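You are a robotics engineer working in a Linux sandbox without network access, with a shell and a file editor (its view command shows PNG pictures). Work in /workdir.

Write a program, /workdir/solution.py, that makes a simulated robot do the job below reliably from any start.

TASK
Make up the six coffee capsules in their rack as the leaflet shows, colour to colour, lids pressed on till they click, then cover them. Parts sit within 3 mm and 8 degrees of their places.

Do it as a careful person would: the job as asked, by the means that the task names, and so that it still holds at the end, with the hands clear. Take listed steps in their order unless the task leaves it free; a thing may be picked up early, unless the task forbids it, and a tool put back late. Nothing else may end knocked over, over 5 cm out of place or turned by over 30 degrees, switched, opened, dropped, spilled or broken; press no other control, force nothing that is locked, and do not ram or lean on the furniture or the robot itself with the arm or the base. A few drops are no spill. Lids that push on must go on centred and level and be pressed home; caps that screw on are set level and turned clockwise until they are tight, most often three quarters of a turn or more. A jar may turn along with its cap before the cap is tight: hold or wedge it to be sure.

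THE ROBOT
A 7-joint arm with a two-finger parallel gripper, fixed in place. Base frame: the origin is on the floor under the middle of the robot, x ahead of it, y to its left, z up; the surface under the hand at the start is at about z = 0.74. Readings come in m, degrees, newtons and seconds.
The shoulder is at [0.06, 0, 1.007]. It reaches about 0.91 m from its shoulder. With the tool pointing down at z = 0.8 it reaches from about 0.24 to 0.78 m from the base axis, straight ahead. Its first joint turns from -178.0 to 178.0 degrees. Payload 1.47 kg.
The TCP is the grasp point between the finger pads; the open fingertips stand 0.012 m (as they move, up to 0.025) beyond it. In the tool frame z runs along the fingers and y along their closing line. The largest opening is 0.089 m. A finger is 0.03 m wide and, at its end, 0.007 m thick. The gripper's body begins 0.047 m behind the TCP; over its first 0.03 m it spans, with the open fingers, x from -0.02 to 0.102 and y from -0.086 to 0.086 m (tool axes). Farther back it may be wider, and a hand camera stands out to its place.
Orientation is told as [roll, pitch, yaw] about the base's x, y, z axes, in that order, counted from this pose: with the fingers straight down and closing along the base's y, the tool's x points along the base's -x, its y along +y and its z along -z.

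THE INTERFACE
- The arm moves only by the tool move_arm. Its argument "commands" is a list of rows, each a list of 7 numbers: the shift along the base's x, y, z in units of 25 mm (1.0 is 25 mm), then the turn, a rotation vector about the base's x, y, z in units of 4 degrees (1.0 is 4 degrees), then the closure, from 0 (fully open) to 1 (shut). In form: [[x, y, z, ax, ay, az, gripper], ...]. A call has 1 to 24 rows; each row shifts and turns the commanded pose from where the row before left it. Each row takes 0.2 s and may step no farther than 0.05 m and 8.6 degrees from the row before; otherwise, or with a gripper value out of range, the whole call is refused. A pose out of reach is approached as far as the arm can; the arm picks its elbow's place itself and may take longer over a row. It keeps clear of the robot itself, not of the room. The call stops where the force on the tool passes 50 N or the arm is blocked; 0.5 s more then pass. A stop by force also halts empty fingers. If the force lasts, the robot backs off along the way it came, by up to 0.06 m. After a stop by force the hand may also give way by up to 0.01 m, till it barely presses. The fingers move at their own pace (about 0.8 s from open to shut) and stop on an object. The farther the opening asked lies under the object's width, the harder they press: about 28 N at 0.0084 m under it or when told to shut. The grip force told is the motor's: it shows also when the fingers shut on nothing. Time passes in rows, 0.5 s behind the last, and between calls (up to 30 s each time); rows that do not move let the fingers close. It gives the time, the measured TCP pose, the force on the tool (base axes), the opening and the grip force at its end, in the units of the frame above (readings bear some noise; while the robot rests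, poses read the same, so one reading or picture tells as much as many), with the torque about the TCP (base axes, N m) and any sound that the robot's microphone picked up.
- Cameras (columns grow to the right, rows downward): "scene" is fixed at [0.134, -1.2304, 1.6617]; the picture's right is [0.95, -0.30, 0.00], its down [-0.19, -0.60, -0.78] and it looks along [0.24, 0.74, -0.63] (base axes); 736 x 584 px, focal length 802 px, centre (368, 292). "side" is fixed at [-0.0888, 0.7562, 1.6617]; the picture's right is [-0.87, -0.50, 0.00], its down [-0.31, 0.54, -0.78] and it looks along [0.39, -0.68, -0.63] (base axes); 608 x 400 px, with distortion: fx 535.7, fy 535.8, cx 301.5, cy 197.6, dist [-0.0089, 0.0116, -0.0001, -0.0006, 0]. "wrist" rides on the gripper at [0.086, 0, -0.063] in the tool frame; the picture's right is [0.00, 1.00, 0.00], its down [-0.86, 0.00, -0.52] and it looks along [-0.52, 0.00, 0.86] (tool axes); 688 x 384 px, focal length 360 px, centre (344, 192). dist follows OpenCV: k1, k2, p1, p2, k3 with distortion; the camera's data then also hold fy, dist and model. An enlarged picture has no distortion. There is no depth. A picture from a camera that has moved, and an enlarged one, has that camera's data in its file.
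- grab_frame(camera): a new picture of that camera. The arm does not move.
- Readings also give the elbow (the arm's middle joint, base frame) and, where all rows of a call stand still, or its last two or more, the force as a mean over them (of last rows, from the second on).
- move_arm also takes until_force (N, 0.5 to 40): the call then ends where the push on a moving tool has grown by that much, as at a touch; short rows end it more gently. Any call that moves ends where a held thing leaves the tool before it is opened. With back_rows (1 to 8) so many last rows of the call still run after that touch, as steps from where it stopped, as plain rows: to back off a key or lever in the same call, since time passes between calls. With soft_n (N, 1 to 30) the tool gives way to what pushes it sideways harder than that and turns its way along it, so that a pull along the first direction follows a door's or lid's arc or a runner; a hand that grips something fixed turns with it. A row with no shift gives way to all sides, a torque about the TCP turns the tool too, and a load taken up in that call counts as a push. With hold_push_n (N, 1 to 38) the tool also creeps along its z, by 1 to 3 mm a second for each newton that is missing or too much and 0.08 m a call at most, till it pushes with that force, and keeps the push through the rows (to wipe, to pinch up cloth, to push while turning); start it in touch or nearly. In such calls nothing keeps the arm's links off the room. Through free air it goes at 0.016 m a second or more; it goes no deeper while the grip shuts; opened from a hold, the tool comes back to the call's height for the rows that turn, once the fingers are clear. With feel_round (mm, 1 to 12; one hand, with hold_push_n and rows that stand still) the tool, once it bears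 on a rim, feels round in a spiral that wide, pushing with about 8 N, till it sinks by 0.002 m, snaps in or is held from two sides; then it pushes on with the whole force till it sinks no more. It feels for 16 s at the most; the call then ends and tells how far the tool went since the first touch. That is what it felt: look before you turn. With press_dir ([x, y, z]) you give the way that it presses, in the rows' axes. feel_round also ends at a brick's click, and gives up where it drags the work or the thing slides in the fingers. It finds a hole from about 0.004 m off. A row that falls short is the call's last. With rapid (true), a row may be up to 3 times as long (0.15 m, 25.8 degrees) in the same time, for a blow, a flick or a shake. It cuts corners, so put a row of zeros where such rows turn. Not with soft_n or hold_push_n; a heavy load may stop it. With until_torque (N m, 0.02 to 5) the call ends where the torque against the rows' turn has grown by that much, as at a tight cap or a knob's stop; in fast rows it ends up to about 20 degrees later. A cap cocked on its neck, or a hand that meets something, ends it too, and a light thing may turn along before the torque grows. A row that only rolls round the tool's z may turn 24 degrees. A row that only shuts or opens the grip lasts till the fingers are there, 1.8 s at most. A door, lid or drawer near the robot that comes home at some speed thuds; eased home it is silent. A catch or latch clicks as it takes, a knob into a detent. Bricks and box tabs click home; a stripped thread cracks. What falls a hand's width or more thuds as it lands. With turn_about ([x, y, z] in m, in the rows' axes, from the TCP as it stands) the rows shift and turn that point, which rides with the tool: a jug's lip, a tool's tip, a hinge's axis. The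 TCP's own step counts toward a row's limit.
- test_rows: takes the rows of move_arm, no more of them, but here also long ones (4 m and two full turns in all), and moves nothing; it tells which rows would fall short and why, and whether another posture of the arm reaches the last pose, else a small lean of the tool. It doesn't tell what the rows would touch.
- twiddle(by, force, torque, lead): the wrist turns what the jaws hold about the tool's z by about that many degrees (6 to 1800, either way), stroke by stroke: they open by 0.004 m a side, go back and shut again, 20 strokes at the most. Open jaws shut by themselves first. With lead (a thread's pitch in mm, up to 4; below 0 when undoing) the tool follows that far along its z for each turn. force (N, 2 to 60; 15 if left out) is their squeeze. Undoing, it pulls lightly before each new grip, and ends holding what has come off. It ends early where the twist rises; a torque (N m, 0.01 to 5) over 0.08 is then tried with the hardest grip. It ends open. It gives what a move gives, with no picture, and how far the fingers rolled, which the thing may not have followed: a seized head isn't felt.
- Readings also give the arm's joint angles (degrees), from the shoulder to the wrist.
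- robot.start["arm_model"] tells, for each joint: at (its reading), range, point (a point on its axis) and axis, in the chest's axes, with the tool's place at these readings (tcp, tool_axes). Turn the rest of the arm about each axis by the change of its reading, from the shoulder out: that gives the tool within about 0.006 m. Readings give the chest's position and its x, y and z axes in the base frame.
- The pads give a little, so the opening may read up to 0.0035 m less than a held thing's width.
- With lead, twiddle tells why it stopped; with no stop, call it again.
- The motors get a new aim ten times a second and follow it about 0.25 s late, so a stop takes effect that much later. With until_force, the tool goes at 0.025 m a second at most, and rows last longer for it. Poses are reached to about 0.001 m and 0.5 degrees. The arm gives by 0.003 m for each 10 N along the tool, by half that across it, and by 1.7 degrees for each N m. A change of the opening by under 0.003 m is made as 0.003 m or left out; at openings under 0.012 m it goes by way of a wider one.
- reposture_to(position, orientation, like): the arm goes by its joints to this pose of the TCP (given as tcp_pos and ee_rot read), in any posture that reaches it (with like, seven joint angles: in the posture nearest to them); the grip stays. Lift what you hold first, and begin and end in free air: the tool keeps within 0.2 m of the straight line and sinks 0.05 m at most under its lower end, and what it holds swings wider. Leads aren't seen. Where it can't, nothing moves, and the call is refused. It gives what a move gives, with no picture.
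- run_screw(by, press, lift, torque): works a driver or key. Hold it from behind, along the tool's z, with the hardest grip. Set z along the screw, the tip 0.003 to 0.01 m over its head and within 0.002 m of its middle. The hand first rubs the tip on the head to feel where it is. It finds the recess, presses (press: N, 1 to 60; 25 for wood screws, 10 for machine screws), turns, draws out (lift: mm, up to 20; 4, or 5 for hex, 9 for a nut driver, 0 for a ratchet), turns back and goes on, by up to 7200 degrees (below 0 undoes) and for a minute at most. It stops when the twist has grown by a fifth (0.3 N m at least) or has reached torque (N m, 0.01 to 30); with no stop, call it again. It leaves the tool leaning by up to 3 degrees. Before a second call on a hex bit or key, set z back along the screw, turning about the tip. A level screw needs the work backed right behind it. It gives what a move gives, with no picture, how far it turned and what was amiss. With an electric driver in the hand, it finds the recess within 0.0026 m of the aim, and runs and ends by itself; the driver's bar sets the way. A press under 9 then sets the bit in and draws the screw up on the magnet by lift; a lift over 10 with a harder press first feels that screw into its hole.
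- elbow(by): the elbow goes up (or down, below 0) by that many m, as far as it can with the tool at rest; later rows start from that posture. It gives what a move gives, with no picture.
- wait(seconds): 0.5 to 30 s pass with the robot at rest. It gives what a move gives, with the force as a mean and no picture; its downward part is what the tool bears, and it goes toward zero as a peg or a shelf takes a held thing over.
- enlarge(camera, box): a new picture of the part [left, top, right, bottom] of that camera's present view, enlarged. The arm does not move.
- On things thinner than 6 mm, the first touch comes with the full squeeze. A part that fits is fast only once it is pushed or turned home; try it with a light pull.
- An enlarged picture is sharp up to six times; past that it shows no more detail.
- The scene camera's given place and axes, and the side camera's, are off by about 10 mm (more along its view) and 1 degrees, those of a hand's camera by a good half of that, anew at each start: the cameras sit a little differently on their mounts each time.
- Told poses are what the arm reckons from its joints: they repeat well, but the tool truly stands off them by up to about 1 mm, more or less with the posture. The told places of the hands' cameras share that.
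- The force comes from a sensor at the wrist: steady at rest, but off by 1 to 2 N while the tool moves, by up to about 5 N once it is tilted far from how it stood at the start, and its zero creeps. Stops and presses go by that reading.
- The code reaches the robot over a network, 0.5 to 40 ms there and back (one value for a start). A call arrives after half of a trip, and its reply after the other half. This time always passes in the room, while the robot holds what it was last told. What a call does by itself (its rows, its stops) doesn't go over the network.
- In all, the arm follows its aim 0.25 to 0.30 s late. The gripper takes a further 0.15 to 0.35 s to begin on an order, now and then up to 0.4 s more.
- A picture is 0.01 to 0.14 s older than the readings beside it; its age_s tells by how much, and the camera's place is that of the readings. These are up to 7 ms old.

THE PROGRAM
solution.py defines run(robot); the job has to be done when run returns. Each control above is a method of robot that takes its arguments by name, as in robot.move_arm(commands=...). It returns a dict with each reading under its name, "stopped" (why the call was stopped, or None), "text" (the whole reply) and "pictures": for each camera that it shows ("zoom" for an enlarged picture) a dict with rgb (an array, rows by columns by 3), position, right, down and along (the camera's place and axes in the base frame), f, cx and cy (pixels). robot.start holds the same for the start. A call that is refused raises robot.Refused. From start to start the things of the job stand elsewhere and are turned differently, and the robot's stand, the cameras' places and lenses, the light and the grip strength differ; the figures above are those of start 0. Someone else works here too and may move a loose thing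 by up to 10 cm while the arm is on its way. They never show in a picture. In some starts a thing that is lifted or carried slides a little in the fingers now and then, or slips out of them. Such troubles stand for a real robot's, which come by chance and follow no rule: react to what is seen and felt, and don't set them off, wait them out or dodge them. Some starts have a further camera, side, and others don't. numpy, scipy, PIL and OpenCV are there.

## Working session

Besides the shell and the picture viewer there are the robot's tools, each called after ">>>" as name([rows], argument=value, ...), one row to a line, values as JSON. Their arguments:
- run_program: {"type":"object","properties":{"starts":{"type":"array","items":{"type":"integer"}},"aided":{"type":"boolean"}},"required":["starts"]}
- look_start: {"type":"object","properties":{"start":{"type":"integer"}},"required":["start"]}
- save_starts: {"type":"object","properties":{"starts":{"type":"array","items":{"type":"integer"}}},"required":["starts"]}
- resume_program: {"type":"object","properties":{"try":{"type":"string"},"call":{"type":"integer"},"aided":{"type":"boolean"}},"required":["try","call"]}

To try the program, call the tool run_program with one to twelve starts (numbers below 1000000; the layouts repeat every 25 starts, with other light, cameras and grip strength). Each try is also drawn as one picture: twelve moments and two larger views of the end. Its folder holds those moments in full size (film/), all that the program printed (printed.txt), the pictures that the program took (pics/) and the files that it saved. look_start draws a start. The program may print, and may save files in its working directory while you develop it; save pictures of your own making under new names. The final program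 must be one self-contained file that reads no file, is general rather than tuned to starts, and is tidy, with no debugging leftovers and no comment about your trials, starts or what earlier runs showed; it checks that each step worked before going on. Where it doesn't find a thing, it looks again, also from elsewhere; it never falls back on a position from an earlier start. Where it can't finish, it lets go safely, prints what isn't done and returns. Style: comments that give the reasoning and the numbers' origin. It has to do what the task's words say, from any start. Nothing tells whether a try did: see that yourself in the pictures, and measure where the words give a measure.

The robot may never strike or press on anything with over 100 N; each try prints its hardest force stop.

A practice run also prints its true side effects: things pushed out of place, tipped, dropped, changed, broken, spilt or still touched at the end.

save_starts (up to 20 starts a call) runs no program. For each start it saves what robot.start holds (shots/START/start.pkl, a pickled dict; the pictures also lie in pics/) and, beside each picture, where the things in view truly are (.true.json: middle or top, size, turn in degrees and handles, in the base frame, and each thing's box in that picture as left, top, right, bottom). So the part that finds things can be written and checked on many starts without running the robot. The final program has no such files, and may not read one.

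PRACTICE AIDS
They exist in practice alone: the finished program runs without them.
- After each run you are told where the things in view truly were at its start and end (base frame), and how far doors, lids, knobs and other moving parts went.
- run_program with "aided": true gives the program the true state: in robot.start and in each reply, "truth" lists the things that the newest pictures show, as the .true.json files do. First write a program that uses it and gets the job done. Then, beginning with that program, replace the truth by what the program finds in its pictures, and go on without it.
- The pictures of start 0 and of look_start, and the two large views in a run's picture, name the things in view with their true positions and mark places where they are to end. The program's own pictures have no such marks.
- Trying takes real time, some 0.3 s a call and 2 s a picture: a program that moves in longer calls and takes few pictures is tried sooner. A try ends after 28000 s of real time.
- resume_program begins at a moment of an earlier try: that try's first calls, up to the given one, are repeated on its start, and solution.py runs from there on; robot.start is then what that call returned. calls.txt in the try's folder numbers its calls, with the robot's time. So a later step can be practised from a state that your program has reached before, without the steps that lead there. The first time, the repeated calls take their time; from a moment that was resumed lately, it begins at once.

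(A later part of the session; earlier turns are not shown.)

```bash
cd /workdir/dev && cat p5_stray.py p6_arm.py
```

```text
# ---------------------------------------------------------------------------
# Parts in any pose: pictures are compared with what the scene should look like
# ---------------------------------------------------------------------------

PLAIN, FAINT = 0.35, 0.15       # scores that a part reaches even on its own colour, and one deep in its place
RIM = 0.3                       # half of what rim_shows gives for the faintest rim, a gold one


def allowing(*shades):
    return np.isin(SHADES, shades).astype(np.float32)


def surfaces(part):
    """For each of a part's solids, the shades that it may show."""
    shades = {"paint": [part.colour], "hollow": [part.colour, "dark"], "paper": ["pale"], "foil": ["pale", "dark"]}
    return np.array([allowing(*shades[surface]) for *_, surface in part.kind.solids])


def cast(part, eyes, rays, grown=0.0):
    """How far along each ray a part is met (infinite for a miss), and which of its solids."""
    (x, y, z), (dx, dy, dz) = part.pose.into(eyes).T, (rays @ part.pose.axes + 1e-9).T
    steep = dx * dx + dy * dy
    nearest = -(x * dx + y * dy) / steep
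    passing = (x + nearest * dx) ** 2 + (y + nearest * dy) ** 2
    depths = []
    for radius, low, high, _ in part.kind.solids:
        chord = np.sqrt(np.maximum((radius + grown) ** 2 - passing, 0) / steep)
        ends = (low - grown - z) / dz, (high + grown - z) / dz
        enters, leaves = np.maximum(nearest - chord, np.minimum(*ends)), np.minimum(nearest + chord, np.maximum(*ends))
        depths.append(np.where(enters < leaves, enters, np.inf))
    solid = np.argmin(depths, axis=0)
    # A ray goes on into a cup's mouth, far enough to meet a pad in it.
    hollow = np.array([surface == "hollow" for *_, surface in part.kind.solids])
    return np.min(depths, axis=0) + 0.008 * hollow[solid], solid


def backdrop(scene, eyes, rays):
    """What the known things put at the end of each ray: how far it is, and the shades that it may show."""
    eye, ray = scene.rack.into(eyes), rays @ scene.rack.axes
    depth = eye[:, 2] / np.maximum(-ray[:, 2], 1e-6)
    top, base = (eye + ray * (depth * (1 + below / eye[:, 2]))[:, None] for below in (0.0, HOLE_DEPTH))
    from_hole = distance(top[:, None], HOLES).min(1)
    on_block = (np.abs(top[:, :2]) < BLOCK_HALF).all(1)
    row = np.abs(np.where(on_block, top[:, 1], base[:, 1])[:, None] - HOLES[::2, 1]).argmin(1)
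    on_label = (np.abs(base[:, 0] - LABEL_X) < LABEL_HALF[0]) & (np.abs(base[:, 1] - HOLES[2 * row, 1]) < LABEL_HALF[1])
    printed = np.where(on_block, (from_hole > HOLE_RADIUS) & (from_hole < RING_RADIUS + 0.001), on_label)
    shades = allowing("pale", "dark") + printed[:, None] * np.array([allowing(colour) for colour in scene.rows])[row]
    depth[~on_block | (from_hole < HOLE_RADIUS)] = np.inf
    for part in scene.placed + [part for part in scene.loose if part in scene.waiting(part.sort)]:
        met, solid = cast(part, eyes, rays)
        nearer = met < depth
        depth[nearer], shades[nearer] = met[nearer], surfaces(part)[solid[nearer]]
    return depth, shades


def unexplained(view, scene, sort):
    """A map of where a picture shows the shades of such a part, and nothing known accounts for them."""
    columns, rows = (np.arange(1.0, size, 2) for size in view.size)
    pixels = lattice(rows, columns)[:, ::-1]
    _, shades = backdrop(scene, np.tile(view.camera.origin, (len(pixels), 1)), view.rays(pixels))
    kind, colour = sort
    surplus = np.zeros(view.rgb.shape[:2], np.float32)
    # Against a cup or a ring of its own colour, only a pad's paper or a lid's foil stands out.
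    for shade in [colour, "pale"] if kind in (PAD, LID) else [colour]:
        known = np.maximum(shades[:, SHADES.index(shade)], pixels[:, 1] > view.finger_row).reshape(len(rows), -1)
        surplus += view.maps[shade] * (1 - cv2.resize(cv2.dilate(known, np.ones((3, 3))), tuple(view.size.tolist())))
    return cv2.morphologyEx(surplus, cv2.MORPH_OPEN, np.ones((3, 3)))


class Evidence:
    """The rays of some pictures that pass a point: what each shows, and what the scene has it show."""

    def __init__(self, views, scene, around):
        eyes, rays, seen = [], [], []
        offsets = lattice(*[np.arange(-0.036, 0.036, 0.0012)] * 2)
        offsets = offsets[np.hypot(*offsets.T) < 0.036]
        for view in views:
            pixels = view.project(around) + offsets * view.pixels_per_metre(around)
            pixels = pixels[view.contains(pixels) & (pixels[:, 1] < view.finger_row)]
            eyes.append(np.tile(view.camera.origin, (len(pixels), 1)))
            rays.append(view.rays(pixels))
            seen.append(np.column_stack([view.sample(view.maps[shade], pixels) for shade in SHADES]))
        self.eyes, self.rays, self.seen = np.vstack(eyes), np.vstack(rays), np.vstack(seen)
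        self.depth, self.expected = backdrop(scene, self.eyes, self.rays)

    def changes(self, part):
        """The rays that a part would take over, and how their shades would change."""
        met, solid = cast(part, self.eyes, self.rays)
        taken = met < self.depth
        return taken, surfaces(part)[solid[taken]] - self.expected[taken]

    def gain(self, part):
        """By how many rays the pictures agree better with the part there."""
        taken, change = self.changes(part)
        return float((self.seen[taken] * change).sum())

    def score(self, part):
        """That gain as a share of what it could be, less for more of the part's colour just round it."""
        taken, change = self.changes(part)
        around = np.isfinite(cast(part, self.eyes, self.rays, grown=0.004)[0]) & ~taken
        surplus = (self.seen * (1 - self.expected))[around] @ allowing(part.colour)
        telling = change.clip(0) @ allowing(part.colour, "pale")
        return min((self.gain(part) - surplus.sum()) / max(telling.sum(), 100), 1.0)


def seen_seated(view, scene, place):
    """The part in that place, scored by how well it would agree with a picture: about -1 if it is not there."""
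    part = scene.seated(place)
    evidence = Evidence([view], scene, part.middle)
    # A pad has 2 mm of play in its cup, and its paper rim is hardly wider than that.
    shifts = [np.zeros(3), *circle(8) * 0.0012] if part.kind is PAD else [np.zeros(3)]
    return replace(part, score=max(evidence.score(replace(part, pose=part.pose @ Pose.level(*by))) for by in shifts))


def mouth_shows(views, pose):
    """Above zero if a cup in this pose looks open at its top, below zero if at its foot.

    Light and shade vary across the open end, and hardly at all across the closed one.
    """
    face = np.vstack([circle(count) * radius for count, radius in ((6, 0.004), (12, 0.008), (20, 0.012))])
    verdict = 0.0
    for view in views:
        sight = pose.into(view.camera.origin) - CUP.middle
        facing = sight[2] / np.linalg.norm(sight)
        light = np.log(view.read(view.rgb, pose.out(face + UP * CUP.body[int(facing > 0)])).max(1) + 5)
        if abs(facing) > 0.2:
            verdict += facing * (min(np.ptp(np.percentile(light, (10, 90))), 0.8) - 0.4)
    return verdict


def rim_shows(view, pose):
    """How much lighter (log) a cup's far rim is than the shade just inside it: 0.6 or more for a true rim."""
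    out = circle(36)
    far = out[out @ pose.into(view.camera.origin) < 0]
    inside, *rim = (np.log(view.read(view.rgb, pose.out(far * radius + UP * CUP.body[1])).max(1) + 5)
                    for radius in (0.0115, 0.0148, 0.0155, 0.0162))
    return float(np.median(np.max(rim, axis=0) - inside))


def find_stray(views, scene, sort, around):
    """The pose in which a part of that sort best explains the pictures near a point, and how well."""
    kind, colour = sort
    # Its middle is about where the unexplained colour of all pictures comes together.
    steps = np.arange(-0.03, 0.031, 0.003)
    points = lattice(around[0] + steps, around[1] + steps, scene.table + np.arange(0.005, 0.065, 0.003))
    heat = sum(view.read(cv2.GaussianBlur(unexplained(view, scene, sort), (0, 0),
                                          0.6 * kind.radius * view.pixels_per_metre(around)), points) for view in views)
    middle = points[np.argmax(heat - np.linalg.norm(points - around, axis=1))]
    evidence = Evidence(views, scene, middle)

    def placed(centre):
        return Part(kind, colour, centre @ Pose.level(*-kind.middle), standing=False)

    def climb(centre, strides):
        """Step along and about its axes as long as that gains; a radian is about as much as its radius."""
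        best = evidence.gain(placed(centre))
        for stride in strides:
            moves = np.vstack([sign * np.diag([1, 1, 1, 1 / kind.radius, 1 / kind.radius, 0])[:5] for sign in (1, -1)])
            while True:
                gain, moved = max(((evidence.gain(placed(moved)), moved) for moved in map(centre.nudged, moves * stride)),
                                  key=lambda trial: trial[0])
                if gain <= best:
                    break
                best, centre = gain, moved
        return best, centre

    tilts = [(0, 0), (180, 0)] + [(tilt, way) for tilt in (45, 90, 135) for way in range(0, 360, 60)]
    rough = [climb(Pose(middle, turn("z", way) @ turn("y", tilt)), [0.003]) for tilt, way in tilts]
    rough.sort(key=lambda found: -found[0])
    _, centre = max((climb(centre, [0.002, 0.001, 0.0005]) for _, centre in rough[:4]), key=lambda found: found[0])

    # A pad is the same at both ends; a cup's outline is. The knob is too small to show the cover's tilt.
    if (kind is PAD and centre.tilt > 90) or (kind is CUP and mouth_shows(views, placed(centre).pose) < 0):
        centre = Pose(centre.origin, centre.axes @ turn("x", 180))
    part = placed(Pose.level(*centre.origin) if kind is COVER else centre)
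    # Within the ring of its own colour a cup has hardly any outline; only its rim tells that it is seated.
    for seated in map(scene.seated, scene.open_places(sort) if kind is CUP else []):
        rims, rival = ([rim_shows(view, each.pose) for view in views] for each in (seated, part))
        if distance(seated.middle, part.middle) < 0.008 and min(rims) > RIM and sum(rims) > sum(rival):
            part = seated
    return replace(part, score=evidence.score(part))
# ---------------------------------------------------------------------------
# The arm
# ---------------------------------------------------------------------------

class Arm:
    """Moves by stances, and keeps track of the pose last commanded."""

    def __init__(self, robot):
        self.robot = robot
        self.reading = robot.start
        self.aim = self.tool
        self.opening = WIDEST
        self.heard_click = False

    @property
    def tool(self):
        angles = Rotation.from_euler("xyz", self.reading["ee_rot"], degrees=True)
        return Pose(np.array(self.reading["tcp_pos"], float), angles.as_matrix() @ FINGERS_DOWN)

    @property
    def stance(self):
        return Stance.of(self.aim)

    @property
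    def gap(self):
        return self.reading["finger_gap"]

    @property
    def force(self):
        return np.array(self.reading["wrist_force"], float)

    @property
    def torque(self):
        return np.array(self.reading["ft_torque"], float)

    @property
    def is_twisted(self):
        """Whether the elbow has drifted far to one side, or the wrist is turning over."""
        _, _, upper_arm, _, forearm, wrist, _ = self.reading["joint angles"]
        return abs(upper_arm) > 60 or abs(forearm) > 60 or wrist < 0

    def call(self, control, **arguments):
        try:
            reply = getattr(self.robot, control)(**arguments)
        except self.robot.Refused as refusal:
            raise Trouble(f"{control} was refused ({refusal})") from None
        note_call(control, reply, arguments)  #DBG
        sounds = [line for line in reply["text"].splitlines() if line.startswith("heard")]
        self.heard_click |= any("snap" in sound or "click" in sound for sound in sounds)
        return reply

    def picture(self):
        return self.call("grab_frame", camera="wrist")["pictures"]["wrist"]

    def follow(self, stances, **options):
        """Run one row for each stance. Tells whether all of them ran."""
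        closure = float(np.clip(1 - self.opening / WIDEST, 0, 1))
        for first in range(0, len(stances), 24):
            rows, aim = [], self.aim
            for stance in stances[first:first + 24]:
                twist = Rotation.from_matrix(stance.pose.axes @ aim.axes.T).as_rotvec(degrees=True)
                rows.append([*np.round([*(stance.point - aim.origin) / 0.025, *twist / 4], 5).tolist(), closure])
                aim = stance.pose
            self.reading = self.call("move_arm", commands=rows, **options)
            self.aim = self.tool if self.reading["stopped"] else aim
            if self.reading["stopped"]:
                return False
        return True

    def go(self, *goals, stride=0.04):
        """Through free air."""
        if not self.follow([step for here, there in zip((self.stance, *goals), goals)
                            for step in here.way_to(there, stride)]):
            raise Trouble(f"the arm stopped on its way ({self.reading['stopped']})")
        # Poses are reached to about 1 mm, which is averaged out. More is what a push has left in the commanded pose.
        miss = self.aim.inverse() @ self.tool
        apart = np.linalg.norm(miss.origin)
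        change = np.concatenate([miss.origin, Rotation.from_matrix(miss.axes).as_rotvec()])
        self.aim = self.aim.nudged(change * (0.25 if apart < 0.0015 else 1.0))
        if apart > 0.008:
            raise Trouble("the arm fell short")

    def feel(self, goal, force, stride):
        """Toward a stance until something pushes back that hard. Tells whether it did."""
        return not self.follow(self.stance.way_to(goal, stride), until_force=force)

    def ease_down(self, about, twist=0.0):
        """Bear down with 5 N for 2.4 s while giving way sideways, so that a chamfer can guide the load.

        Meanwhile the hand turns to and fro by twist, about the upright line through a point.
        """
        angles = twist * np.array([0, 0, 0.5, 1, 0.5, 0, -0.5, -1, -0.5, 0, 0, 0])
        self.follow([self.stance.turned(angle, about) for angle in angles],
                    hold_push_n=5, soft_n=1, press_dir=[0, 0, -1])
        self.aim = self.tool

    def grip(self, opening):
        self.opening = opening
        self.follow([self.stance])

    def unwind(self, stance):
        """Go there by the joints, ending with the elbow upright over the shoulder."""
        bearing, _, _, swing, _ = stance.polar
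        angles = Rotation.from_matrix(stance.pose.axes @ FINGERS_DOWN).as_euler("xyz", degrees=True)
        self.reading = self.call("reposture_to", position=stance.point.tolist(), orientation=angles.tolist(),
                                 like=[bearing, -5, 0, 100, 0, 75, 180 - swing])
        self.aim = self.tool
```

```bash
cd /workdir/dev && sed -n 1,330p p7_job.py
```

```text
# ---------------------------------------------------------------------------
# The job
# ---------------------------------------------------------------------------

SURVEY_HEIGHT = 0.38            # above the table; the leaflet is 0.27 tall
LOOK_BACK = 0.08                # from so far behind a grasp, the thing shows clear of the fingers
LOOK_AHEAD = {90: 14, 270: -14}     # by swing: the camera sees so much bearing ahead of the hand, from high up
REAR = 100                      # beyond this bearing the hand comes near the robot's own mast
SWINGS = range(40, 321, 10)
SETBACKS = 10                   # so many troubles in a row end the job


class Job:
    def __init__(self, robot):
        self.arm = Arm(robot)
        self.scene = None
        self.mount, self.tint = np.zeros(6), BEIGE
        self.load = None        # the part in the hand, with its pose in the tool frame
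        self.last_seen = None   # where a part was when it last went out of sight
        self.lost = set()       # the sorts of part that a search did not turn up
        self.setbacks = 0

    # -- Moving and looking ----------------------------------------------------

    def shape(self):
        """Points on the hand and its load, in the tool frame."""
        if self.load is None:
            return hand_points(self.arm.opening)
        return np.vstack([hand_points(self.load.kind.width), self.load.pose.out(self.load.hull)])

    def travel(self, goal):
        # Sent to the very end of its reach, the arm may have come to rest just beyond it.
        for corner in self.scene.route(self.arm.stance.within_reach(), goal, self.shape()):
            self.arm.go(corner, stride=0.03 if self.load else 0.045)
            self.check_hold()

    def carry(self, goal):
        """Travel with a load, by the way on which a slip does least harm if that way is clear."""
        if self.load.kind is not COVER:
            track = self.scene.track(self.arm.stance, goal, self.load)
            note(f"track {len(track)} room {self.scene.room(track, self.shape()):.3f}")  #DBG
            if self.scene.room(track, self.shape()) > 0.005:
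                self.arm.go(*track)
                self.check_hold()
                return
        self.travel(goal)

    def is_holding(self):
        # Empty fingers shut by 4 mm at least; full ones read within 1 mm of the part's width.
        return self.load is not None and abs(self.arm.gap - self.load.kind.width) < 0.0025

    def check_hold(self):
        if self.load and not self.is_holding():
            raise Trouble(f"the {self.load} has left the fingers")

    def choose(self, options, opening, besides=None, approach=True):
        """Of the options (cost, stance), the cheapest once tight room and a turned wrist are paid for; or None.

        With approach, the way in along the fingers and the way out upward have to be free too.
        """
        shape, best = hand_points(opening), (np.inf, None)
        # After a setback, a little chance makes the next attempt differ from the last.
        chance = np.random.default_rng(self.setbacks).random(len(options)) * 2 * max(self.setbacks - 1, 0)
        costs = [cost + abs(stance.polar[3] - 180) / 100 for cost, stance in options] + chance
        for index in np.argsort(costs):
            stance = options[index][1]
            if costs[index] >= best[0]:
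                break
            if not stance.reachable or stance.pose.out(shape)[:, 2].min() < self.scene.table:
                continue
            way = [*(stance.backed(LOOK_BACK * share) for share in (0.15, 0.3, 0.6, 1.0)),
                   stance.shifted(UP * TRAVEL_HEIGHT)] if approach else []
            room = self.scene.room([stance, *way], shape, besides)
            cost = costs[index] + 1500 * max(0.011 - room, 0)
            if room > 0.0005 and cost < best[0]:
                best = (cost, stance)
                self.room = room  #DBG
        note(f"   stance {best[1] and best[1].polar.round(3).tolist()} cost {best[0]:.1f} room {getattr(self, 'room', 0):.3f}")  #DBG
        return best[1]

    def look(self):
        fingertip = self.arm.tool.out([0.015, 0, finger_reach(self.arm.gap)])
        view = View(self.arm.picture(), self.mount, self.tint, fingertip)
        note_view(self)  #DBG
        return view

    def look_from(self, stance):
        """A picture from there, as a list: an empty one if the hand cannot get there."""
        try:
            self.travel(stance)
        except Trouble as trouble:
            print(f"A look is left out: {trouble}.")
            return []
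        return [self.look()]

    def looks_at(self, point, away, swings):
        """Pictures of a point from that far off, from as near each of the swings as there is room for."""
        # The middle of the picture's clear part is 22 degrees back from the camera at (0.086, 0, -0.063).
        target = np.array([0.086 - 0.4 * (away + 0.063), 0.0, away])
        stances = [Stance(point, azimuth(point) + swing, lean) for swing in SWINGS[::2] for lean in (0, 15, 30, 45)]
        stances = [stance.shifted(-stance.pose.axes @ target) for stance in stances]
        for swing in swings:
            options = [(abs(stance.polar[3] - swing) / 10 + stance.lean / 10, stance) for stance in stances]
            stance = self.choose(options, self.arm.opening, approach=False)
            if stance:
                yield from self.look_from(stance)

    def sweep(self, swing):
        """Pictures of the whole table, from high up; each overlaps the next by more than half."""
        middle, radius = Stance(self.scene.rack.origin, 0).polar[:2]
        # The parts stand more to the rack's left than to its right.
        bearings = np.unique(np.clip(middle + np.arange(-47, 62, 18) - LOOK_AHEAD[swing], -REAR, REAR))
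        if self.arm.stance.polar[0] > bearings.mean():
            bearings = bearings[::-1]
        height = self.scene.table + SURVEY_HEIGHT
        for bearing in bearings:
            yield from self.look_from(Stance.from_polar(bearing, np.clip(radius, 0.42, 0.55), height, swing))

    def take_note(self, view):
        """Bring the scene up to date with a picture. Gives the standing parts in it."""
        scene = self.scene
        seen = find_parts(view, scene.table, lambda point: scene.is_open_table(point) and view.shows(point, 0.016))
        cover = find_cover(view, scene.table)
        if cover and scene.is_open_table(cover.middle) and view.shows(cover.middle, COVER.radius):
            seen.append(cover)
        for part in seen:
            # The steeper the view, the surer one kind is told from another.
            part.score -= 0.5 * max(distance(part.middle, view.camera.origin) - 0.1, 0)
        scene.update(view, seen)
        return seen

    # -- Getting to know the table ---------------------------------------------

    def locate_rack(self):
        """Look down from high up, at one bearing after another, until all six rings show."""
        arm, height = self.arm, NOMINAL_TABLE + SURVEY_HEIGHT
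        arm.go(arm.stance.shifted(UP * (height - arm.stance.point[2])).within_reach())
        # The work lies somewhere between the hand and straight ahead.
        likely = arm.stance.polar[0] / 2
        # Where the arm finds no way by its joints, rows will do.
        with suppress(Trouble):
            arm.unwind(Stance.from_polar(np.clip(2 * likely, -75, 75), 0.45, height, 90))
        for swing, ahead in LOOK_AHEAD.items():
            # The rack shows whole over some 20 degrees of bearing.
            bearings = list(range(-90, 91, 15))
            while bearings:
                bearing = bearings.pop(np.abs(np.add(bearings, ahead) - likely).argmin())
                arm.go(Stance.from_polar(bearing, 0.45, height, swing))
                picture = arm.picture()
                view = View(picture, self.mount, table_tint(picture))
                score, rack, rows = find_rack(view, NOMINAL_TABLE + BLOCK_TOP, list(permutations(COLOURS)))
                note(f"rack score {score:.2f}")  #DBG
                # Four rings of a rack that is taken one row off would score 2/3; one row alone scores 1/3.
                if score > 0.75:
                    return Scene(rack, rows)
                if score > 0.3:
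                    likely = azimuth(rack.origin)
        raise Trouble("the rack is nowhere to be seen")

    def feel_rack(self, scene):
        """The height of the rack's top, by a touch of the shut fingers."""
        arm = self.arm
        # Between four holes the top is flat; the camera stays on the side away from the leaflet.
        bearing, radius = Stance(scene.rack.out([0, 0.033, 0]), 0).polar[:2]
        arm.opening = 0.0
        arm.go(Stance.from_polar(bearing, radius, arm.stance.point[2], 90))
        arm.go(Stance.from_polar(bearing, radius, NOMINAL_TABLE + BLOCK_TOP + finger_reach(0) + 0.025, 90))
        # Rigid on rigid: 10 mm a second to find it, then half of that to measure.
        if not arm.feel(arm.stance.shifted(-UP * 0.048), 3, 0.002):
            raise Trouble("the rack's top was not felt")
        arm.go(arm.stance.shifted(UP * 0.003))
        arm.feel(arm.stance.shifted(-UP * 0.006), 3, 0.001)
        top = arm.tool.origin[2] - finger_reach(0)
        arm.go(arm.stance.shifted(UP * 0.1))
        return top

    def survey(self):
        """Find the rack, calibrate the camera on it, and note everything else."""
        arm, scene = self.arm, self.locate_rack()
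        top = self.feel_rack(scene)
        arm.opening = WIDEST
        bearing, radius = Stance(scene.rack.origin, 0).polar[:2]
        pictures = []
        # Turning the hand shows the camera's offset; shifting it shows its turn about the tool.
        for swing, height, aside in ((90, 0.14, 0.05), (70, 0.18, -0.05), (130, 0.2, 0.0), (180, 0.15, 0.06),
                                     (180, 0.17, -0.06), (230, 0.2, 0.0), (270, 0.14, 0.05), (290, 0.18, -0.05)):
            stance = Stance.from_polar(bearing, min(radius, 0.62) - 0.01, top + height, swing)
            arm.go(stance.shifted(stance.pose.axes[:, 1] * aside))
            pictures.append(arm.picture())
        self.tint = np.median([table_tint(picture) for picture in pictures], axis=0)
        found = calibrate(pictures, self.tint, top, scene.rows)
        if found is None:
            raise Trouble("the pictures of the rack do not agree")
        self.mount, scene.rack = found
        scene.table = top - BLOCK_TOP
        note(f"cal {CAL[-1]} top {top:.4f} rack {scene.rack.origin.round(4)} {scene.rack.yaw:.2f} mount {(self.mount * 1e3).round(1)} tint {self.tint}")  #DBG

        self.scene, views = scene, []
        for swing in (90, 270):
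            views += self.sweep(swing)
            scene.leaflet = find_leaflet(views, scene.table, scene.rack.origin)
            if scene.leaflet:
                break
        for view in views:
            self.take_note(view)
        scene.mark_field()
        note(f"survey leaflet {CAL[-1]:.2f} {len(scene.loose)} " + ", ".join(f"{p} {p.score:.2f}" for p in scene.loose))  #DBG

    def track_rack(self, view):
        """Refit the rack where it is believed to be; that takes out the arm's own error of a millimetre."""
        scene = self.scene
        outlines = ring_outlines(scene.rows, bool(scene.placed))
        pose, share = fit_pose([view], scene.rack, outlines, (0.003, 0.003, 0, 0, 0, 0.01), (0.004, 0.002, 0.001))
        note(f"rack {share:.2f} {((pose.origin - scene.rack.origin) * 1e3).round(1)} {pose.yaw - scene.rack.yaw:.2f}")  #DBG
        if share > 0.3:
            scene.rack = pose
        return share > 0.3

    def check_rack(self):
        """See that the rack is still where it was, or else find it anew."""
        scene = self.scene
        for view in self.looks_at(scene.rack.origin, 0.22, (180, 90, 270)):
            if self.track_rack(view):
                return
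            score, rack, _ = find_rack(view, scene.table + BLOCK_TOP, [scene.rows], bool(scene.placed))
            if score > 0.6:
                scene.rack = rack
                return
        raise Trouble("the rack is no longer to be seen")

    # -- Finding a part again --------------------------------------------------

    def examine(self, sort, point):
        """Look closely from three sides for such a part, however it lies. Gives it, or None."""
        views = list(self.looks_at(point, 0.11, (90, 180, 270) if self.arm.stance.polar[3] < 180 else (270, 180, 90)))
        part = find_stray(views, self.scene, sort, point) if views else None
        note_stray(self, part, views)  #DBG
        if part is None or part.score < (FAINT if self.scene.place_of(part) else PLAIN):
            return None
        self.scene.admit(part)
        return part

    def hints(self, view, sort):
        """Where a picture suggests that such a part may be, the likeliest first."""
        scene = self.scene
        # A part lies about 2 cm above the table, on average over what it may have fallen on.
        level = scene.table + 0.02 + sort[0].body[0]
        spots = [view.on_plane(centre, level)
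                 for centre in patches(view, unexplained(view, scene, sort), level, 4e-5, 3e-3)]
        hints = [find_stray([view], scene, sort, spot) for spot in spots
                 if scene.is_in_front(spot) and scene.within_field(spot) > -0.2]
        hints += [seen_seated(view, scene, place) for place in scene.open_places(sort)
                  if view.shows(scene.seated(place).middle, sort[0].radius)]
        note("hints " + ", ".join(f"{h.score:.2f} {(scene.rack.into(h.middle) * 1e3).round()}" for h in hints))  #DBG
        return [hint.middle for hint in sorted(hints, key=lambda hint: -hint.score) if hint.score > FAINT]

    def search(self, sort):
        """Look for a missing part: where one was last seen, from higher up, at the rack, all over the table."""
        scene, near, examined = self.scene, self.last_seen, []
        self.last_seen = None
        nearby = [] if near is None else [self.looks_at(near, 0.17, [180]), self.looks_at(near, 0.27, [90, 270])]
        for view in chain(*nearby, self.looks_at(scene.rack.origin, 0.2, [180]), self.sweep(270), self.sweep(90)):
            self.take_note(view)
            for hint in self.hints(view, sort)[:3] if scene.lacks(sort) else []:
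                if scene.lacks(sort) and all(distance(hint, other) > 0.015 for other in examined):
                    examined.append(hint)
                    self.examine(sort, hint)
            if not scene.lacks(sort):
                self.lost.discard(sort)
                return
        self.lost.add(sort)
        raise Trouble(f"a {Part(*sort, None)} is nowhere to be seen")

    def confirm(self, part):
        """Look at a standing part from close by. Gives it as it is now."""
        scene, view = self.scene, self.look()
        alike = [other for other in self.take_note(view) if other.sort == part.sort and other in scene.loose]
        found = min(alike, key=lambda other: distance(other.middle, part.middle), default=None)
        note(f"saw {found} {found and (round(found.score, 2), found.middle.round(4))} mouth {found and round(mouth_shows([view], found.pose), 2)}")  #DBG
        # A cup that lies, or stands on its head, has much the same outline but no rim.
        if found and found.score > 0.7 and (found.kind is not CUP or rim_shows(view, found.pose) > RIM):
            return found
        doubted = found or part
        scene.loose = [other for other in scene.loose if other is not doubted]
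        self.last_seen = doubted.middle
        found = None if doubted.is_gone_from(view) else self.examine(part.sort, doubted.middle)
        if found not in scene.loose:
            raise Trouble(f"the {part} is no longer where it was")
        return found

    # -- Picking up ------------------------------------------------------------

    def plan_grasp(self, part):
        """The best stance and opening to take a part with; None if the hand finds no room."""
        yaws = azimuth(part.middle) + np.array(SWINGS)
        if part.standing:
            # Out of reach or room it is taken with a lean, and then has to be put down and taken again: the 10.
            options = [(abs(aside) * 500, pinch(part, yaw, 0, aside)) for yaw in yaws for aside in (0, -0.006, 0.006)]
            options += [(10 + lean / 5, pinch(part, yaw, lean, 0))
                        for yaw in np.arange(yaws[0], yaws[-1], 2.5) for lean in range(12, 61, 8)]
        else:
            # The fingers close on its flanks, across its axis. It is righted by what is left of the leans.
            if 12 < part.pose.tilt < 168:
                yaws = heading(part.pose.axes[:, 2]) + np.array([-6, 0, 6, 174, 180, 186])
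            stances = [(overlap, aside, clasp(part, yaw, lean, aside, overlap)) for yaw in yaws for lean in LEANS[:-2]
                       for aside in (0, -0.005, 0.005, -0.009, 0.009) for overlap in (0.011, 0.008, 0.005)]
            options = [(max(tilt_left(part.kind, stance.pose.inverse() @ part.pose) - 30, 0) + abs(stance.lean) / 10
                        + abs(aside) * 500 + (0.011 - overlap) * 2000, stance) for overlap, aside, stance in stances]
        for opening in part.kind.width + np.array([0.012, 0.006]):
            stance = self.choose(options, opening, part)
            if stance:
                return stance, opening
        return None

    def take(self, part):
        """Pick a part up; or, if it is hemmed in, one of its neighbours."""
        arm, scene = self.arm, self.scene
        neighbours = sorted(scene.loose, key=lambda other: distance(other.middle, part.middle))
        for each in [other for other in neighbours if other.gaps(part.middle[None])[0] < 0.05]:
            plan = self.plan_grasp(each)
            if plan:
                break
        else:
            raise Trouble(f"the hand finds no room at the {part}")
        grasp, arm.opening = plan
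        self.travel(grasp.backed(LOOK_BACK))
        if each.standing:
            each = self.confirm(each)
            plan = self.plan_grasp(each)
            if plan is None:
```

```bash
cd /workdir/dev && sed -n 331,660p p7_job.py
```

```text
                raise Trouble(f"the hand finds no room at the {each}")
            grasp, arm.opening = plan
            if not arm.stance.is_near(grasp.backed(LOOK_BACK), 0.012, 20):
                self.travel(grasp.backed(LOOK_BACK))
        self.pick(each, grasp)

    def pick(self, part, grasp):
        """From behind the grasp: go in by feel, grip and lift."""
        arm, opening = self.arm, self.arm.opening
        self.scene.loose.remove(part)
        self.last_seen = part.middle
        arm.go(grasp.backed(0.035))
        arm.feel(grasp, 4, 0.005)
        if np.linalg.norm(arm.tool.origin - grasp.point) < 0.004:
            arm.grip(part.kind.width - part.kind.squeeze)
            # The closing fingers centre the part between them.
            held = arm.tool.inverse() @ part.pose
            self.load = replace(part, pose=replace(held, origin=held.origin - held.out(part.kind.middle) * [0, 1, 0]))
        if not self.is_holding():
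            self.load = None
            arm.grip(opening)
            arm.go(grasp.backed(LOOK_BACK))
            raise Trouble(f"the fingers missed the {part}")
        if part.standing:
            self.measure_load(self.look(), sideways=True)
        arm.go(grasp.shifted(UP * TRAVEL_HEIGHT), stride=0.02)
        self.check_hold()

    def measure_load(self, view, sideways):
        """Refit the held part. Until it is lifted it can only be off sideways; after that it slides downward."""
        tool, load = self.arm.tool, self.load
        before = tool @ load.pose
        frame = Pose(before.origin, turn("z", self.arm.stance.yaw))
        turned = frame.inverse() @ before

        def outlines(view, pose):
            return [(image, outline.moved(turned)) for image, outline in load.outlines(view, pose @ turned)]

        slack = (0.003 * sideways, 0, 0.004 * (not sideways), 0, 0, 0.04 * (load.kind is COVER))
        pose, share = fit_pose([view], frame, outlines, slack, (0.007, 0.005, 0.003, 0.0015, 0.001))
        note(f"load {share:.2f} shift {(frame.into(pose.origin) * 1e3).round(1)} yaw {pose.yaw - frame.yaw:.1f}")  #DBG
        # From this angle a small part's sheen can mislead by 1 mm, so less than that is not taken for a shift.
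        if share > 0.2 and (load.kind is COVER or np.linalg.norm(pose.origin - frame.origin) > 0.0013):
            load.pose = tool.inverse() @ pose @ turned

    # -- Putting down ----------------------------------------------------------

    def lower(self, stance, free):
        """Down to a stance by feel, slowly from the height free above it. Gives how far above it the hand stays."""
        arm = self.arm
        if not arm.feel(stance.shifted(UP * free), 4, 0.005):
            arm.feel(stance, 4, 0.0015)
        self.check_hold()
        return arm.tool.origin[2] - stance.point[2]

    def seat(self, home, depth):
        """From above: work the load down by that depth past the rim that it has to pass. Tells whether it went."""
        arm = self.arm
        force, torque = arm.force, arm.torque
        short = self.lower(home, depth + 0.004)
        note(f"touch {self.load} short {short * 1e3:.1f} of {depth * 1e3:.1f}")  #DBG
        for attempt in range(4):
            # Heights are known to 1.5 mm, so once a twist has not helped, over half the way will do.
            if short < (0.25 if attempt < 2 else 0.45) * depth:
                break
            # Friction may hold a part on a chamfer. If it is round, a twist sets it sliding.
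            arm.ease_down(arm.tool.out(self.load.middle), 10 if attempt and self.load.kind is not COVER else 0)
            self.check_hold()
            short = arm.tool.origin[2] - home.point[2]
            note(f"eased {self.load} short {short * 1e3:.1f} force {(arm.force - force).round(1)} torque {(arm.torque - torque).round(3)}")  #DBG
            if attempt and short > 0.45 * depth and (arm.force - force)[2] > 2.5:
                # It is caught on one side, and the torque tells on which. What goes in has to move away
                # from there, what goes over has to move toward it; the chamfers are 1.3 mm wide.
                caught = turn("z", heading(np.cross(UP, arm.torque - torque)))[:, 0]
                step = caught * (0.0013 if self.load.kind in (LID, COVER) else -0.0013)
                home = replace(home, point=np.append(arm.tool.origin[:2], home.point[2]) + step)
                # The first 3 mm of the lift only take the push off.
                arm.go(arm.stance.shifted(UP * 0.008))
                arm.go(home.shifted(UP * (short + 0.005)))
                short = self.lower(home, short + 0.003)
                note(f"again {self.load} short {short * 1e3:.1f}")  #DBG
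        return short < 0.45 * depth

    def let_go(self):
        arm = self.arm
        self.last_seen = arm.tool.out(self.load.middle)
        width, self.load = self.load.kind.width, None
        arm.grip(width + 0.009)
        arm.go(arm.stance.backed(0.03), stride=0.015)
        arm.go(arm.stance.backed(LOOK_BACK - 0.03))

    def set_down(self):
        """Stand the load on a free spot within easy reach, as nearly upright as the hand can lean.

        Tilted by less than some 45 degrees, a part falls on its foot when it is let go.
        """
        scene, load = self.scene, self.load
        shape, hull, spots = self.shape(), load.pose.out(load.hull), scene.ground(0.03)
        radius = np.hypot(*load.hull[:, :2].T).max()
        # Clear of other things and of the field's border, where the arm is neither folded nor stretched.
        costs = (10 * ramp(scene.gaps(spots) - radius, 0.05, 0.01) + 10 * ramp(scene.within_field(spots), 0.06, 0.0)
                 + 40 * np.maximum(np.abs(distance(spots, SHOULDER) - 0.53) - 0.07, 0)
                 + 3 * distance(spots, self.arm.tool.origin))
        free = np.flatnonzero((scene.gaps(spots) > radius + 0.008) & (scene.within_field(spots) > 0))
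        best, options = free[np.argsort(costs[free])[:20]], []
        for lean in {float(np.clip(righting_lean(load.kind, load.pose), LEANS[0], LEANS[-1])), *LEANS}:
            tilt = abs(righting_lean(load.kind, load.pose) - lean)
            # A steep lean outward would fold the arm and turn the wrist over; to the side it does neither.
            for index, swing in product(best, (180, 150, 210, 120, 240) if lean < 25 else (110, 250, 90, 270)):
                stance = Stance(spots[index], azimuth(spots[index]) + swing, lean)
                # Where a finger's corner meets the table first, the part has a little way to fall.
                lowest, foot = ((points @ stance.pose.axes[2]).min() for points in (shape, hull))
                offset = np.append((stance.pose.axes @ load.middle)[:2], lowest - 0.0001)
                options.append((costs[index] + tilt + 1000 * (foot - lowest), stance.shifted(-offset)))
        stance = self.choose(options, load.kind.width + 0.009)
        if stance is None:
            raise Trouble(f"there is no room to put the {load} down")
        self.carry(stance.shifted(UP * TRAVEL_HEIGHT))
        # A tilted cover meets the table early with one edge, and has to be eased level.
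        if self.lower(stance.shifted(-UP * 0.005), 0.013) > 0.011:
            self.arm.ease_down(stance.point)
        self.let_go()

    def insert(self, place):
        """Lower the load into its place by feel, let go once it is well in, and look that it is there."""
        arm, scene, load, kind = self.arm, self.scene, self.load, place.kind

        def entering(swing):
            mouth = scene.rack.out(place.spot + UP * kind.mouth)
            stance = upright(load, mouth, azimuth(mouth) + swing)
            askew = wrap(scene.rack.yaw - (stance.pose @ load.pose).yaw, 180) if kind is COVER else 0.0
            return upright(load, mouth, stance.yaw + askew)

        # It waits at the height at which it is carried.
        hover = UP * (TRAVEL_HEIGHT - BLOCK_TOP - kind.mouth)
        stance = self.choose([(0, entering(swing).shifted(hover)) for swing in SWINGS], kind.width + 0.009)
        if stance is None:
            raise Trouble(f"the hand finds no room at the {load}'s place")
        swing = stance.polar[3]
        self.carry(stance)
        view = self.look()
        self.measure_load(view, sideways=False)
        # Through the cover the rings show too faintly.
        if kind is not COVER and not self.track_rack(view):
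            raise Trouble("the rack is not where it was")
        stance = entering(swing)
        if not arm.stance.is_near(stance.shifted(hover), 0.003, 1.0):
            arm.go(stance.shifted(hover))
        # Down to its seat, but not so far that the fingertips meet the rim of a hole or a cup.
        depth = kind.mouth - kind.seat
        if kind in (CUP, PAD):
            tips = stance.pose.out(hand_points(kind.width))[:, 2].min()
            depth = min(depth, tips - scene.rack.origin[2] - kind.mouth - 0.0005)
        arm.heard_click = False
        if not self.seat(stance.shifted(-UP * depth), depth):
            scene.doubt_below(place)
            raise Trouble(f"the {load} does not go into its place")
        self.let_go()
        self.check_place(place)

    def check_place(self, place):
        """See that a part which has just been let go sits in its place."""
        scene, view = self.scene, self.look()
        part = scene.seated(place)
        if place.kind is COVER:
            # The block leaves it 2.5 mm of play each way, which across the corner is more than the task allows.
            found = find_cover(view, part.pose.origin[2])
            note(f"cover after {found and (found.score, scene.rack.into(found.middle).round(4), wrap(found.pose.yaw - scene.rack.yaw, 180))}")  #DBG
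            place.filled = bool(found) and distance(found.middle, part.middle) < 0.0025
        else:
            note(f"placed {part} {seen_seated(view, scene, place).score:.2f}")  #DBG
            is_open = place.kind is not CUP or rim_shows(view, part.pose) > RIM
            place.filled = is_open and seen_seated(view, scene, place).score > FAINT
        if not place.filled:
            raise Trouble(f"the {part} does not seem to sit in its place")
        self.take_note(view)

    def press(self, place):
        """Push a lid home with the shut fingertips, harder step by step until it clicks."""
        arm, scene = self.arm, self.scene
        top = scene.rack.out(place.spot + UP * (LID.seat + LID.body[1]))
        on_lid = Stance(top + UP * finger_reach(0), azimuth(top) + arm.stance.polar[3])
        if distance(arm.stance.point, top) > 0.01:
            self.travel(on_lid.backed(LOOK_BACK))
        arm.grip(0.0)
        arm.go(on_lid.shifted(UP * 0.008))
        rest = arm.force
        if arm.feel(on_lid.shifted(-UP * 0.006), 3, 0.002):
            first = arm.tool.origin[2]  #DBG
            # The arm gives about 1 mm for 2.2 N. Push fits take up to 35 N; the arm stops at 50 N.
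            for _ in range(12):
                push = arm.force - rest
                if push[2] > 40 or (arm.heard_click and push[2] > 6):
                    break
                arm.follow([arm.stance.shifted([*push[:2] * 1.5e-4, -0.002])])
            note(f"press first {(first - on_lid.point[2]) * 1e3:.1f} last {(arm.tool.origin[2] - on_lid.point[2]) * 1e3:.1f} push {push.round(1)} {arm.heard_click}")  #DBG
        place.clicked, arm.heard_click = arm.heard_click, False
        arm.go(on_lid.backed(0.015), stride=0.015)
        arm.go(on_lid.backed(0.05))
        if not place.clicked:
            # It is taken off again and put on anew.
            place.filled = False
            scene.loose.append(replace(scene.seated(place), standing=False))
            raise Trouble(f"the {place.colour} lid did not click")

    # -- The leaflet's steps ---------------------------------------------------

    def undone(self):
        return [place for place in self.scene.places if not place.filled or (place.kind is LID and not place.clicked)]

    def step(self):
        """Do the next thing that the table calls for."""
        scene = self.scene
        due = [place for place in self.undone() if place.kind is self.undone()[0].kind]
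        unpressed = [place for place in due if place.filled]
        waiting = [part for place in due for part in scene.waiting(place.sort)]
        # After a search in vain the other parts go first, since they may hide the lost one.
        missing = [place.sort for place in due if scene.lacks(place.sort) and not (waiting and place.sort in self.lost)]
        if unpressed:
            self.press(unpressed[0])
        elif missing:
            note(f"== search {Part(*missing[0], None)}")  #DBG
            self.search(missing[0])
        else:
            # What lies astray comes first, since it may be in the way; then the nearest.
            part = min(waiting, key=lambda part: (part.standing, distance(part.middle, SHOULDER)))
            note(f"== take {part} {part.standing}")  #DBG
            self.take(part)
            # Leaning fingers would meet the rim of a hole or a cup; the cover's knob is far above it.
            straight = abs(self.arm.stance.lean) < 5 or part.kind is COVER
            if self.load.sort == part.sort and self.load.standing and straight:
                self.insert(scene.open_places(part.sort)[0])
            else:
                self.set_down()

    def recover(self):
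        """After a trouble: get clear and empty the hand."""
        arm = self.arm
        if self.load and not self.is_holding():
            self.last_seen = np.append(arm.tool.out(self.load.middle)[:2], self.scene.table + 0.02)
            self.load = None
        rise = self.scene.table + TRAVEL_HEIGHT - arm.tool.out(self.shape())[:, 2].min()
        if rise > 0.005:
            arm.go(arm.stance.shifted(UP * rise).within_reach(), stride=0.02)
        if self.load:
            self.untwist()
            self.set_down()

    def untwist(self):
        """Steep leans wind the arm up toward its joints' stops; high above the table it can unwind."""
        arm = self.arm
        if not arm.is_twisted:
            return
        high = Stance.from_polar(arm.stance.polar[0], 0.45, self.scene.table + SURVEY_HEIGHT, 180)
        try:
            self.travel(high)
        except Trouble:
            # A joint is at its stop already. The way by the joints may dip by 0.05, so there has to be room for that.
            if self.load or arm.tool.out(self.shape())[:, 2].min() < self.scene.table + TRAVEL_HEIGHT + 0.05:
                raise
        arm.unwind(high)

    def work(self):
        """Step by step, until all is done or the steps lead nowhere."""
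        least, upset, fruitless = len(self.undone()), False, 0
        while self.undone() and self.setbacks < SETBACKS and fruitless < 3 * SETBACKS:
            try:
                if upset:
                    self.recover()
                self.untwist()
                # Troubles that keep coming may be those of a rack that has moved.
                if upset and self.setbacks % 3 == 2:
                    self.check_rack()
                upset = False
                self.step()
            except Trouble as trouble:
                print(f"Setback: {trouble}.")
                note_trouble(self, trouble)  #DBG
                self.setbacks, upset = self.setbacks + 1, True
            fruitless += 1
            if len(self.undone()) < least:
                least, self.setbacks, fruitless = len(self.undone()), 0, 0

    def withdraw(self):
        """Leave the hand empty, open and well above everything."""
        arm = self.arm
        if self.scene:
            try:
                self.recover()
            except Trouble as trouble:
                print(f"Setback: {trouble}.")
        if self.is_holding():
            # With no free spot to be reached, it is put on whatever lies below.
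            arm.feel(arm.stance.shifted(-UP * SURVEY_HEIGHT), 3, 0.003)
            self.let_go()
        arm.go(arm.stance.shifted(UP * max(NOMINAL_TABLE + 0.25 - arm.stance.point[2], 0.0)).within_reach())
        arm.grip(WIDEST)


def run(robot):
    job = Job(robot)
    for _ in range(3):
        try:
            job.survey()
            job.work()
            break
        except Trouble as trouble:
            print(f"The table could not be surveyed: {trouble}.")
    try:
        job.withdraw()
    except Trouble as trouble:
        print(f"The hand could not be withdrawn: {trouble}.")
    if job.scene is None:
        print("Not done: no part has been placed.")
    elif job.undone():
        print("Not done: " + ", ".join(str(job.scene.seated(place)) for place in job.undone()) + ".")
    else:
        print("Done: six cups, pads and clicked lids are in the rack, under the cover.")
```

```bash
cd /workdir/dev && ls ../runs | tail -14; cat sm.sh; grep -n -i -B12 -A14 "nowhere" ../runs/031_start110/dev.txt | cut -c1-220 | head -120
```

```text
030_start83
030_start84
031_start101
031_start102
031_start103
031_start105
031_start108
031_start109
031_start110
031_start111
031_start129
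031_start131
031_start133
031_start135
#!/bin/bash
# short summary of the troubles in runs
for r in "$@"; do echo "=== $r: $(tail -1 /workdir/runs/$r/printed.txt | cut -c1-100)"; grep -h "CHAOS\|TROUBLE\|^\[[0-9]*\] stray\|take.*False" /workdir/runs/$r/dev.txt | grep -v "TROUBLE chaos" | sed 's/array//; s/; the commanded pose is now the measured one//; s/  */ /g' | cut -c1-135; done
111-[187] hints 
112-[190] hints 0.40 [-100.  369.  -18.]
113-[192] hints 0.26 [160. 284. -14.], 0.05 [-99. 374. -20.]
114-[192]    stance [61.311, 0.683, 0.857, 98.611, 0.0] cost 1.7 room 0.052
115-[195]    stance [59.922, 0.669, 0.857, 180.0, 0.0] cost 0.0 room 0.022
116-[198]    stance [58.534, 0.683, 0.857, 261.389, 0.0] cost 1.7 room 0.032
117-[200] stray teal pad 0.54 at [156. 281. -13.] tilt 6 mouth 0.66 truth (array([0.7, 0.9, 0.1]), 0)
118-[203] hints 
119-[205] hints -1.00 [ 30. -66.   1.], -1.00 [-30. -66.   1.]
120-[207] hints -1.01 [ 30. -66.   1.], -1.01 [-30. -66.   1.]
121-[209] hints 
122-[211] hints 
123:[211] TROUBLE a teal pad is nowhere to be seen (tool in rack [-354. -383.  358.])
124-[211] == take red pad True
125-[211]    stance [49.496, 0.367, 0.776, 180.0, 0.0] cost 0.0 room 0.031
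126-[214] saw red pad (0.9, array([0.2985, 0.2784, 0.749 ])) mouth -0.08
127-[214]    stance [49.418, 0.367, 0.776, 180.0, 0.0] cost 0.0 room 0.031
128-[218]    truth pick: off [-0.   0.4  1. ] tilt 0
129-[218] load 0.58 shift [-0.4 -0.   0. ] yaw 0.0
130-[219]    stance [40.506, 0.534, 0.845, 179.996, 0.0] cost 0.0 room 0.043
131-[219] track 9 room 0.032
132-[221]    truth insert: off [-0.4 -0.2  0. ] tilt 0
133-[221] load 0.74 shift [ 0.   0.  -0.1] yaw 0.0
134-[221] rack 0.86 [ 0.  -0.4  0. ] -0.00
135-[223] touch red pad short 1.1 of 10.0
136-[227] placed red pad 0.74
137-[227] == take gold pad True
```

```bash
cd /workdir/dev && grep -n -i -B16 -A16 "does not go" ../runs/031_start109/dev.txt | cut -c1-220 | head -80; cat ../runs/031_start109/printed.txt | tail -20
```

```text
151-[220]    stance [36.855, 0.656, 0.776, 180.0, 0.0] cost 0.0 room 0.037
152-[224]    truth pick: off [-0.2  0.4  1.1] tilt 0
153-[224] load 0.76 shift [ 0.2 -0.   0. ] yaw 0.0
154-[225]    stance [-2.225, 0.406, 0.844, 180.0, -0.1] cost 0.0 room 0.042
155-[225] track 26 room 0.021
156-[228]    truth insert: off [-0.1  0.1  0. ] tilt 0
157-[228] load 0.93 shift [ 0.   0.  -0.7] yaw 0.0
158-[228] rack 1.00 [0.3 0.2 0. ] -0.00
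159-[229] touch teal pad short 20.5 of 9.8
160-[230] eased teal pad short 19.9 force [-0.2  0.9  6.3] torque [0.07 0.06 0.01]
161-[231] eased teal pad short 19.6 force [-0.4  1.1  4.6] torque [0.02 0.02 0.  ]
162-[235] again teal pad short 19.8
163-[236] eased teal pad short 19.2 force [0.7 0.2 4. ] torque [-0.03 -0.02  0.01]
164-[240] again teal pad short 19.3
165-[241] eased teal pad short 19.2 force [0.3 0.7 6.2] torque [-0.03  0.04  0.01]
166-[245] again teal pad short 18.8
167:[245] TROUBLE the teal pad does not go into its place (tool in rack [-24. -63.  60.])
168-[246]    stance [30.838, 0.473, 0.776, 180.0, -0.1] cost 0.8 room 0.052
169-[246] track 15 room 0.046
170-[252] == search teal cup
171-[252]    stance [30.834, 0.481, 0.92, 180.0, 0.0] cost 0.0 room 0.146
172-[255] hints 
173-[255]    stance [25.13, 0.468, 1.02, 85.704, 0.0] cost 1.4 room 0.222
174-[258] hints 
175-[258]    stance [36.539, 0.468, 1.02, 274.296, 0.0] cost 1.4 room 0.236
176-[261] hints 
177-[261]    stance [6.61, 0.457, 0.962, 180.0, 0.0] cost 0.0 room 0.152
178-[264] hints 0.91 [-34. -66.  -1.], 0.72 [-30. -66.   1.]
179-[264]    stance [-4.609, 0.399, 0.871, 262.378, 0.0] cost 1.6 room 0.074
180-[267]    stance [-2.231, 0.385, 0.871, 180.0, 0.0] cost 0.0 room 0.074
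181-[269]    stance [0.147, 0.399, 0.871, 97.622, 0.0] cost 1.6 room 0.071
182-[271] stray teal cup 0.91 at [-30. -64.   3.] tilt 21 mouth 1.04 truth (array([-0.3, -0.6,  3.1]), 23)
183-[271] == take teal cup False
Setback: the arm stopped on its way (stopped in row 3: the held thing left the tool; the commanded pose is now the measured one).
Setback: the arm stopped on its way (stopped in row 5: the held thing left the tool; the commanded pose is now the measured one).
Setback: the teal pad does not go into its place.
Setback: the arm stopped on its way (stopped in row 18: the held thing left the tool; the commanded pose is now the measured one).
Setback: the arm stopped on its way (stopped in row 7: the held thing left the tool; the commanded pose is now the measured one).
Setback: the arm stopped on its way (stopped in row 6: the held thing left the tool; the commanded pose is now the measured one).
Setback: the arm stopped on its way (stopped in row 18: the held thing left the tool; the commanded pose is now the measured one).
Done: six cups, pads and clicked lids are in the rack, under the cover.
```

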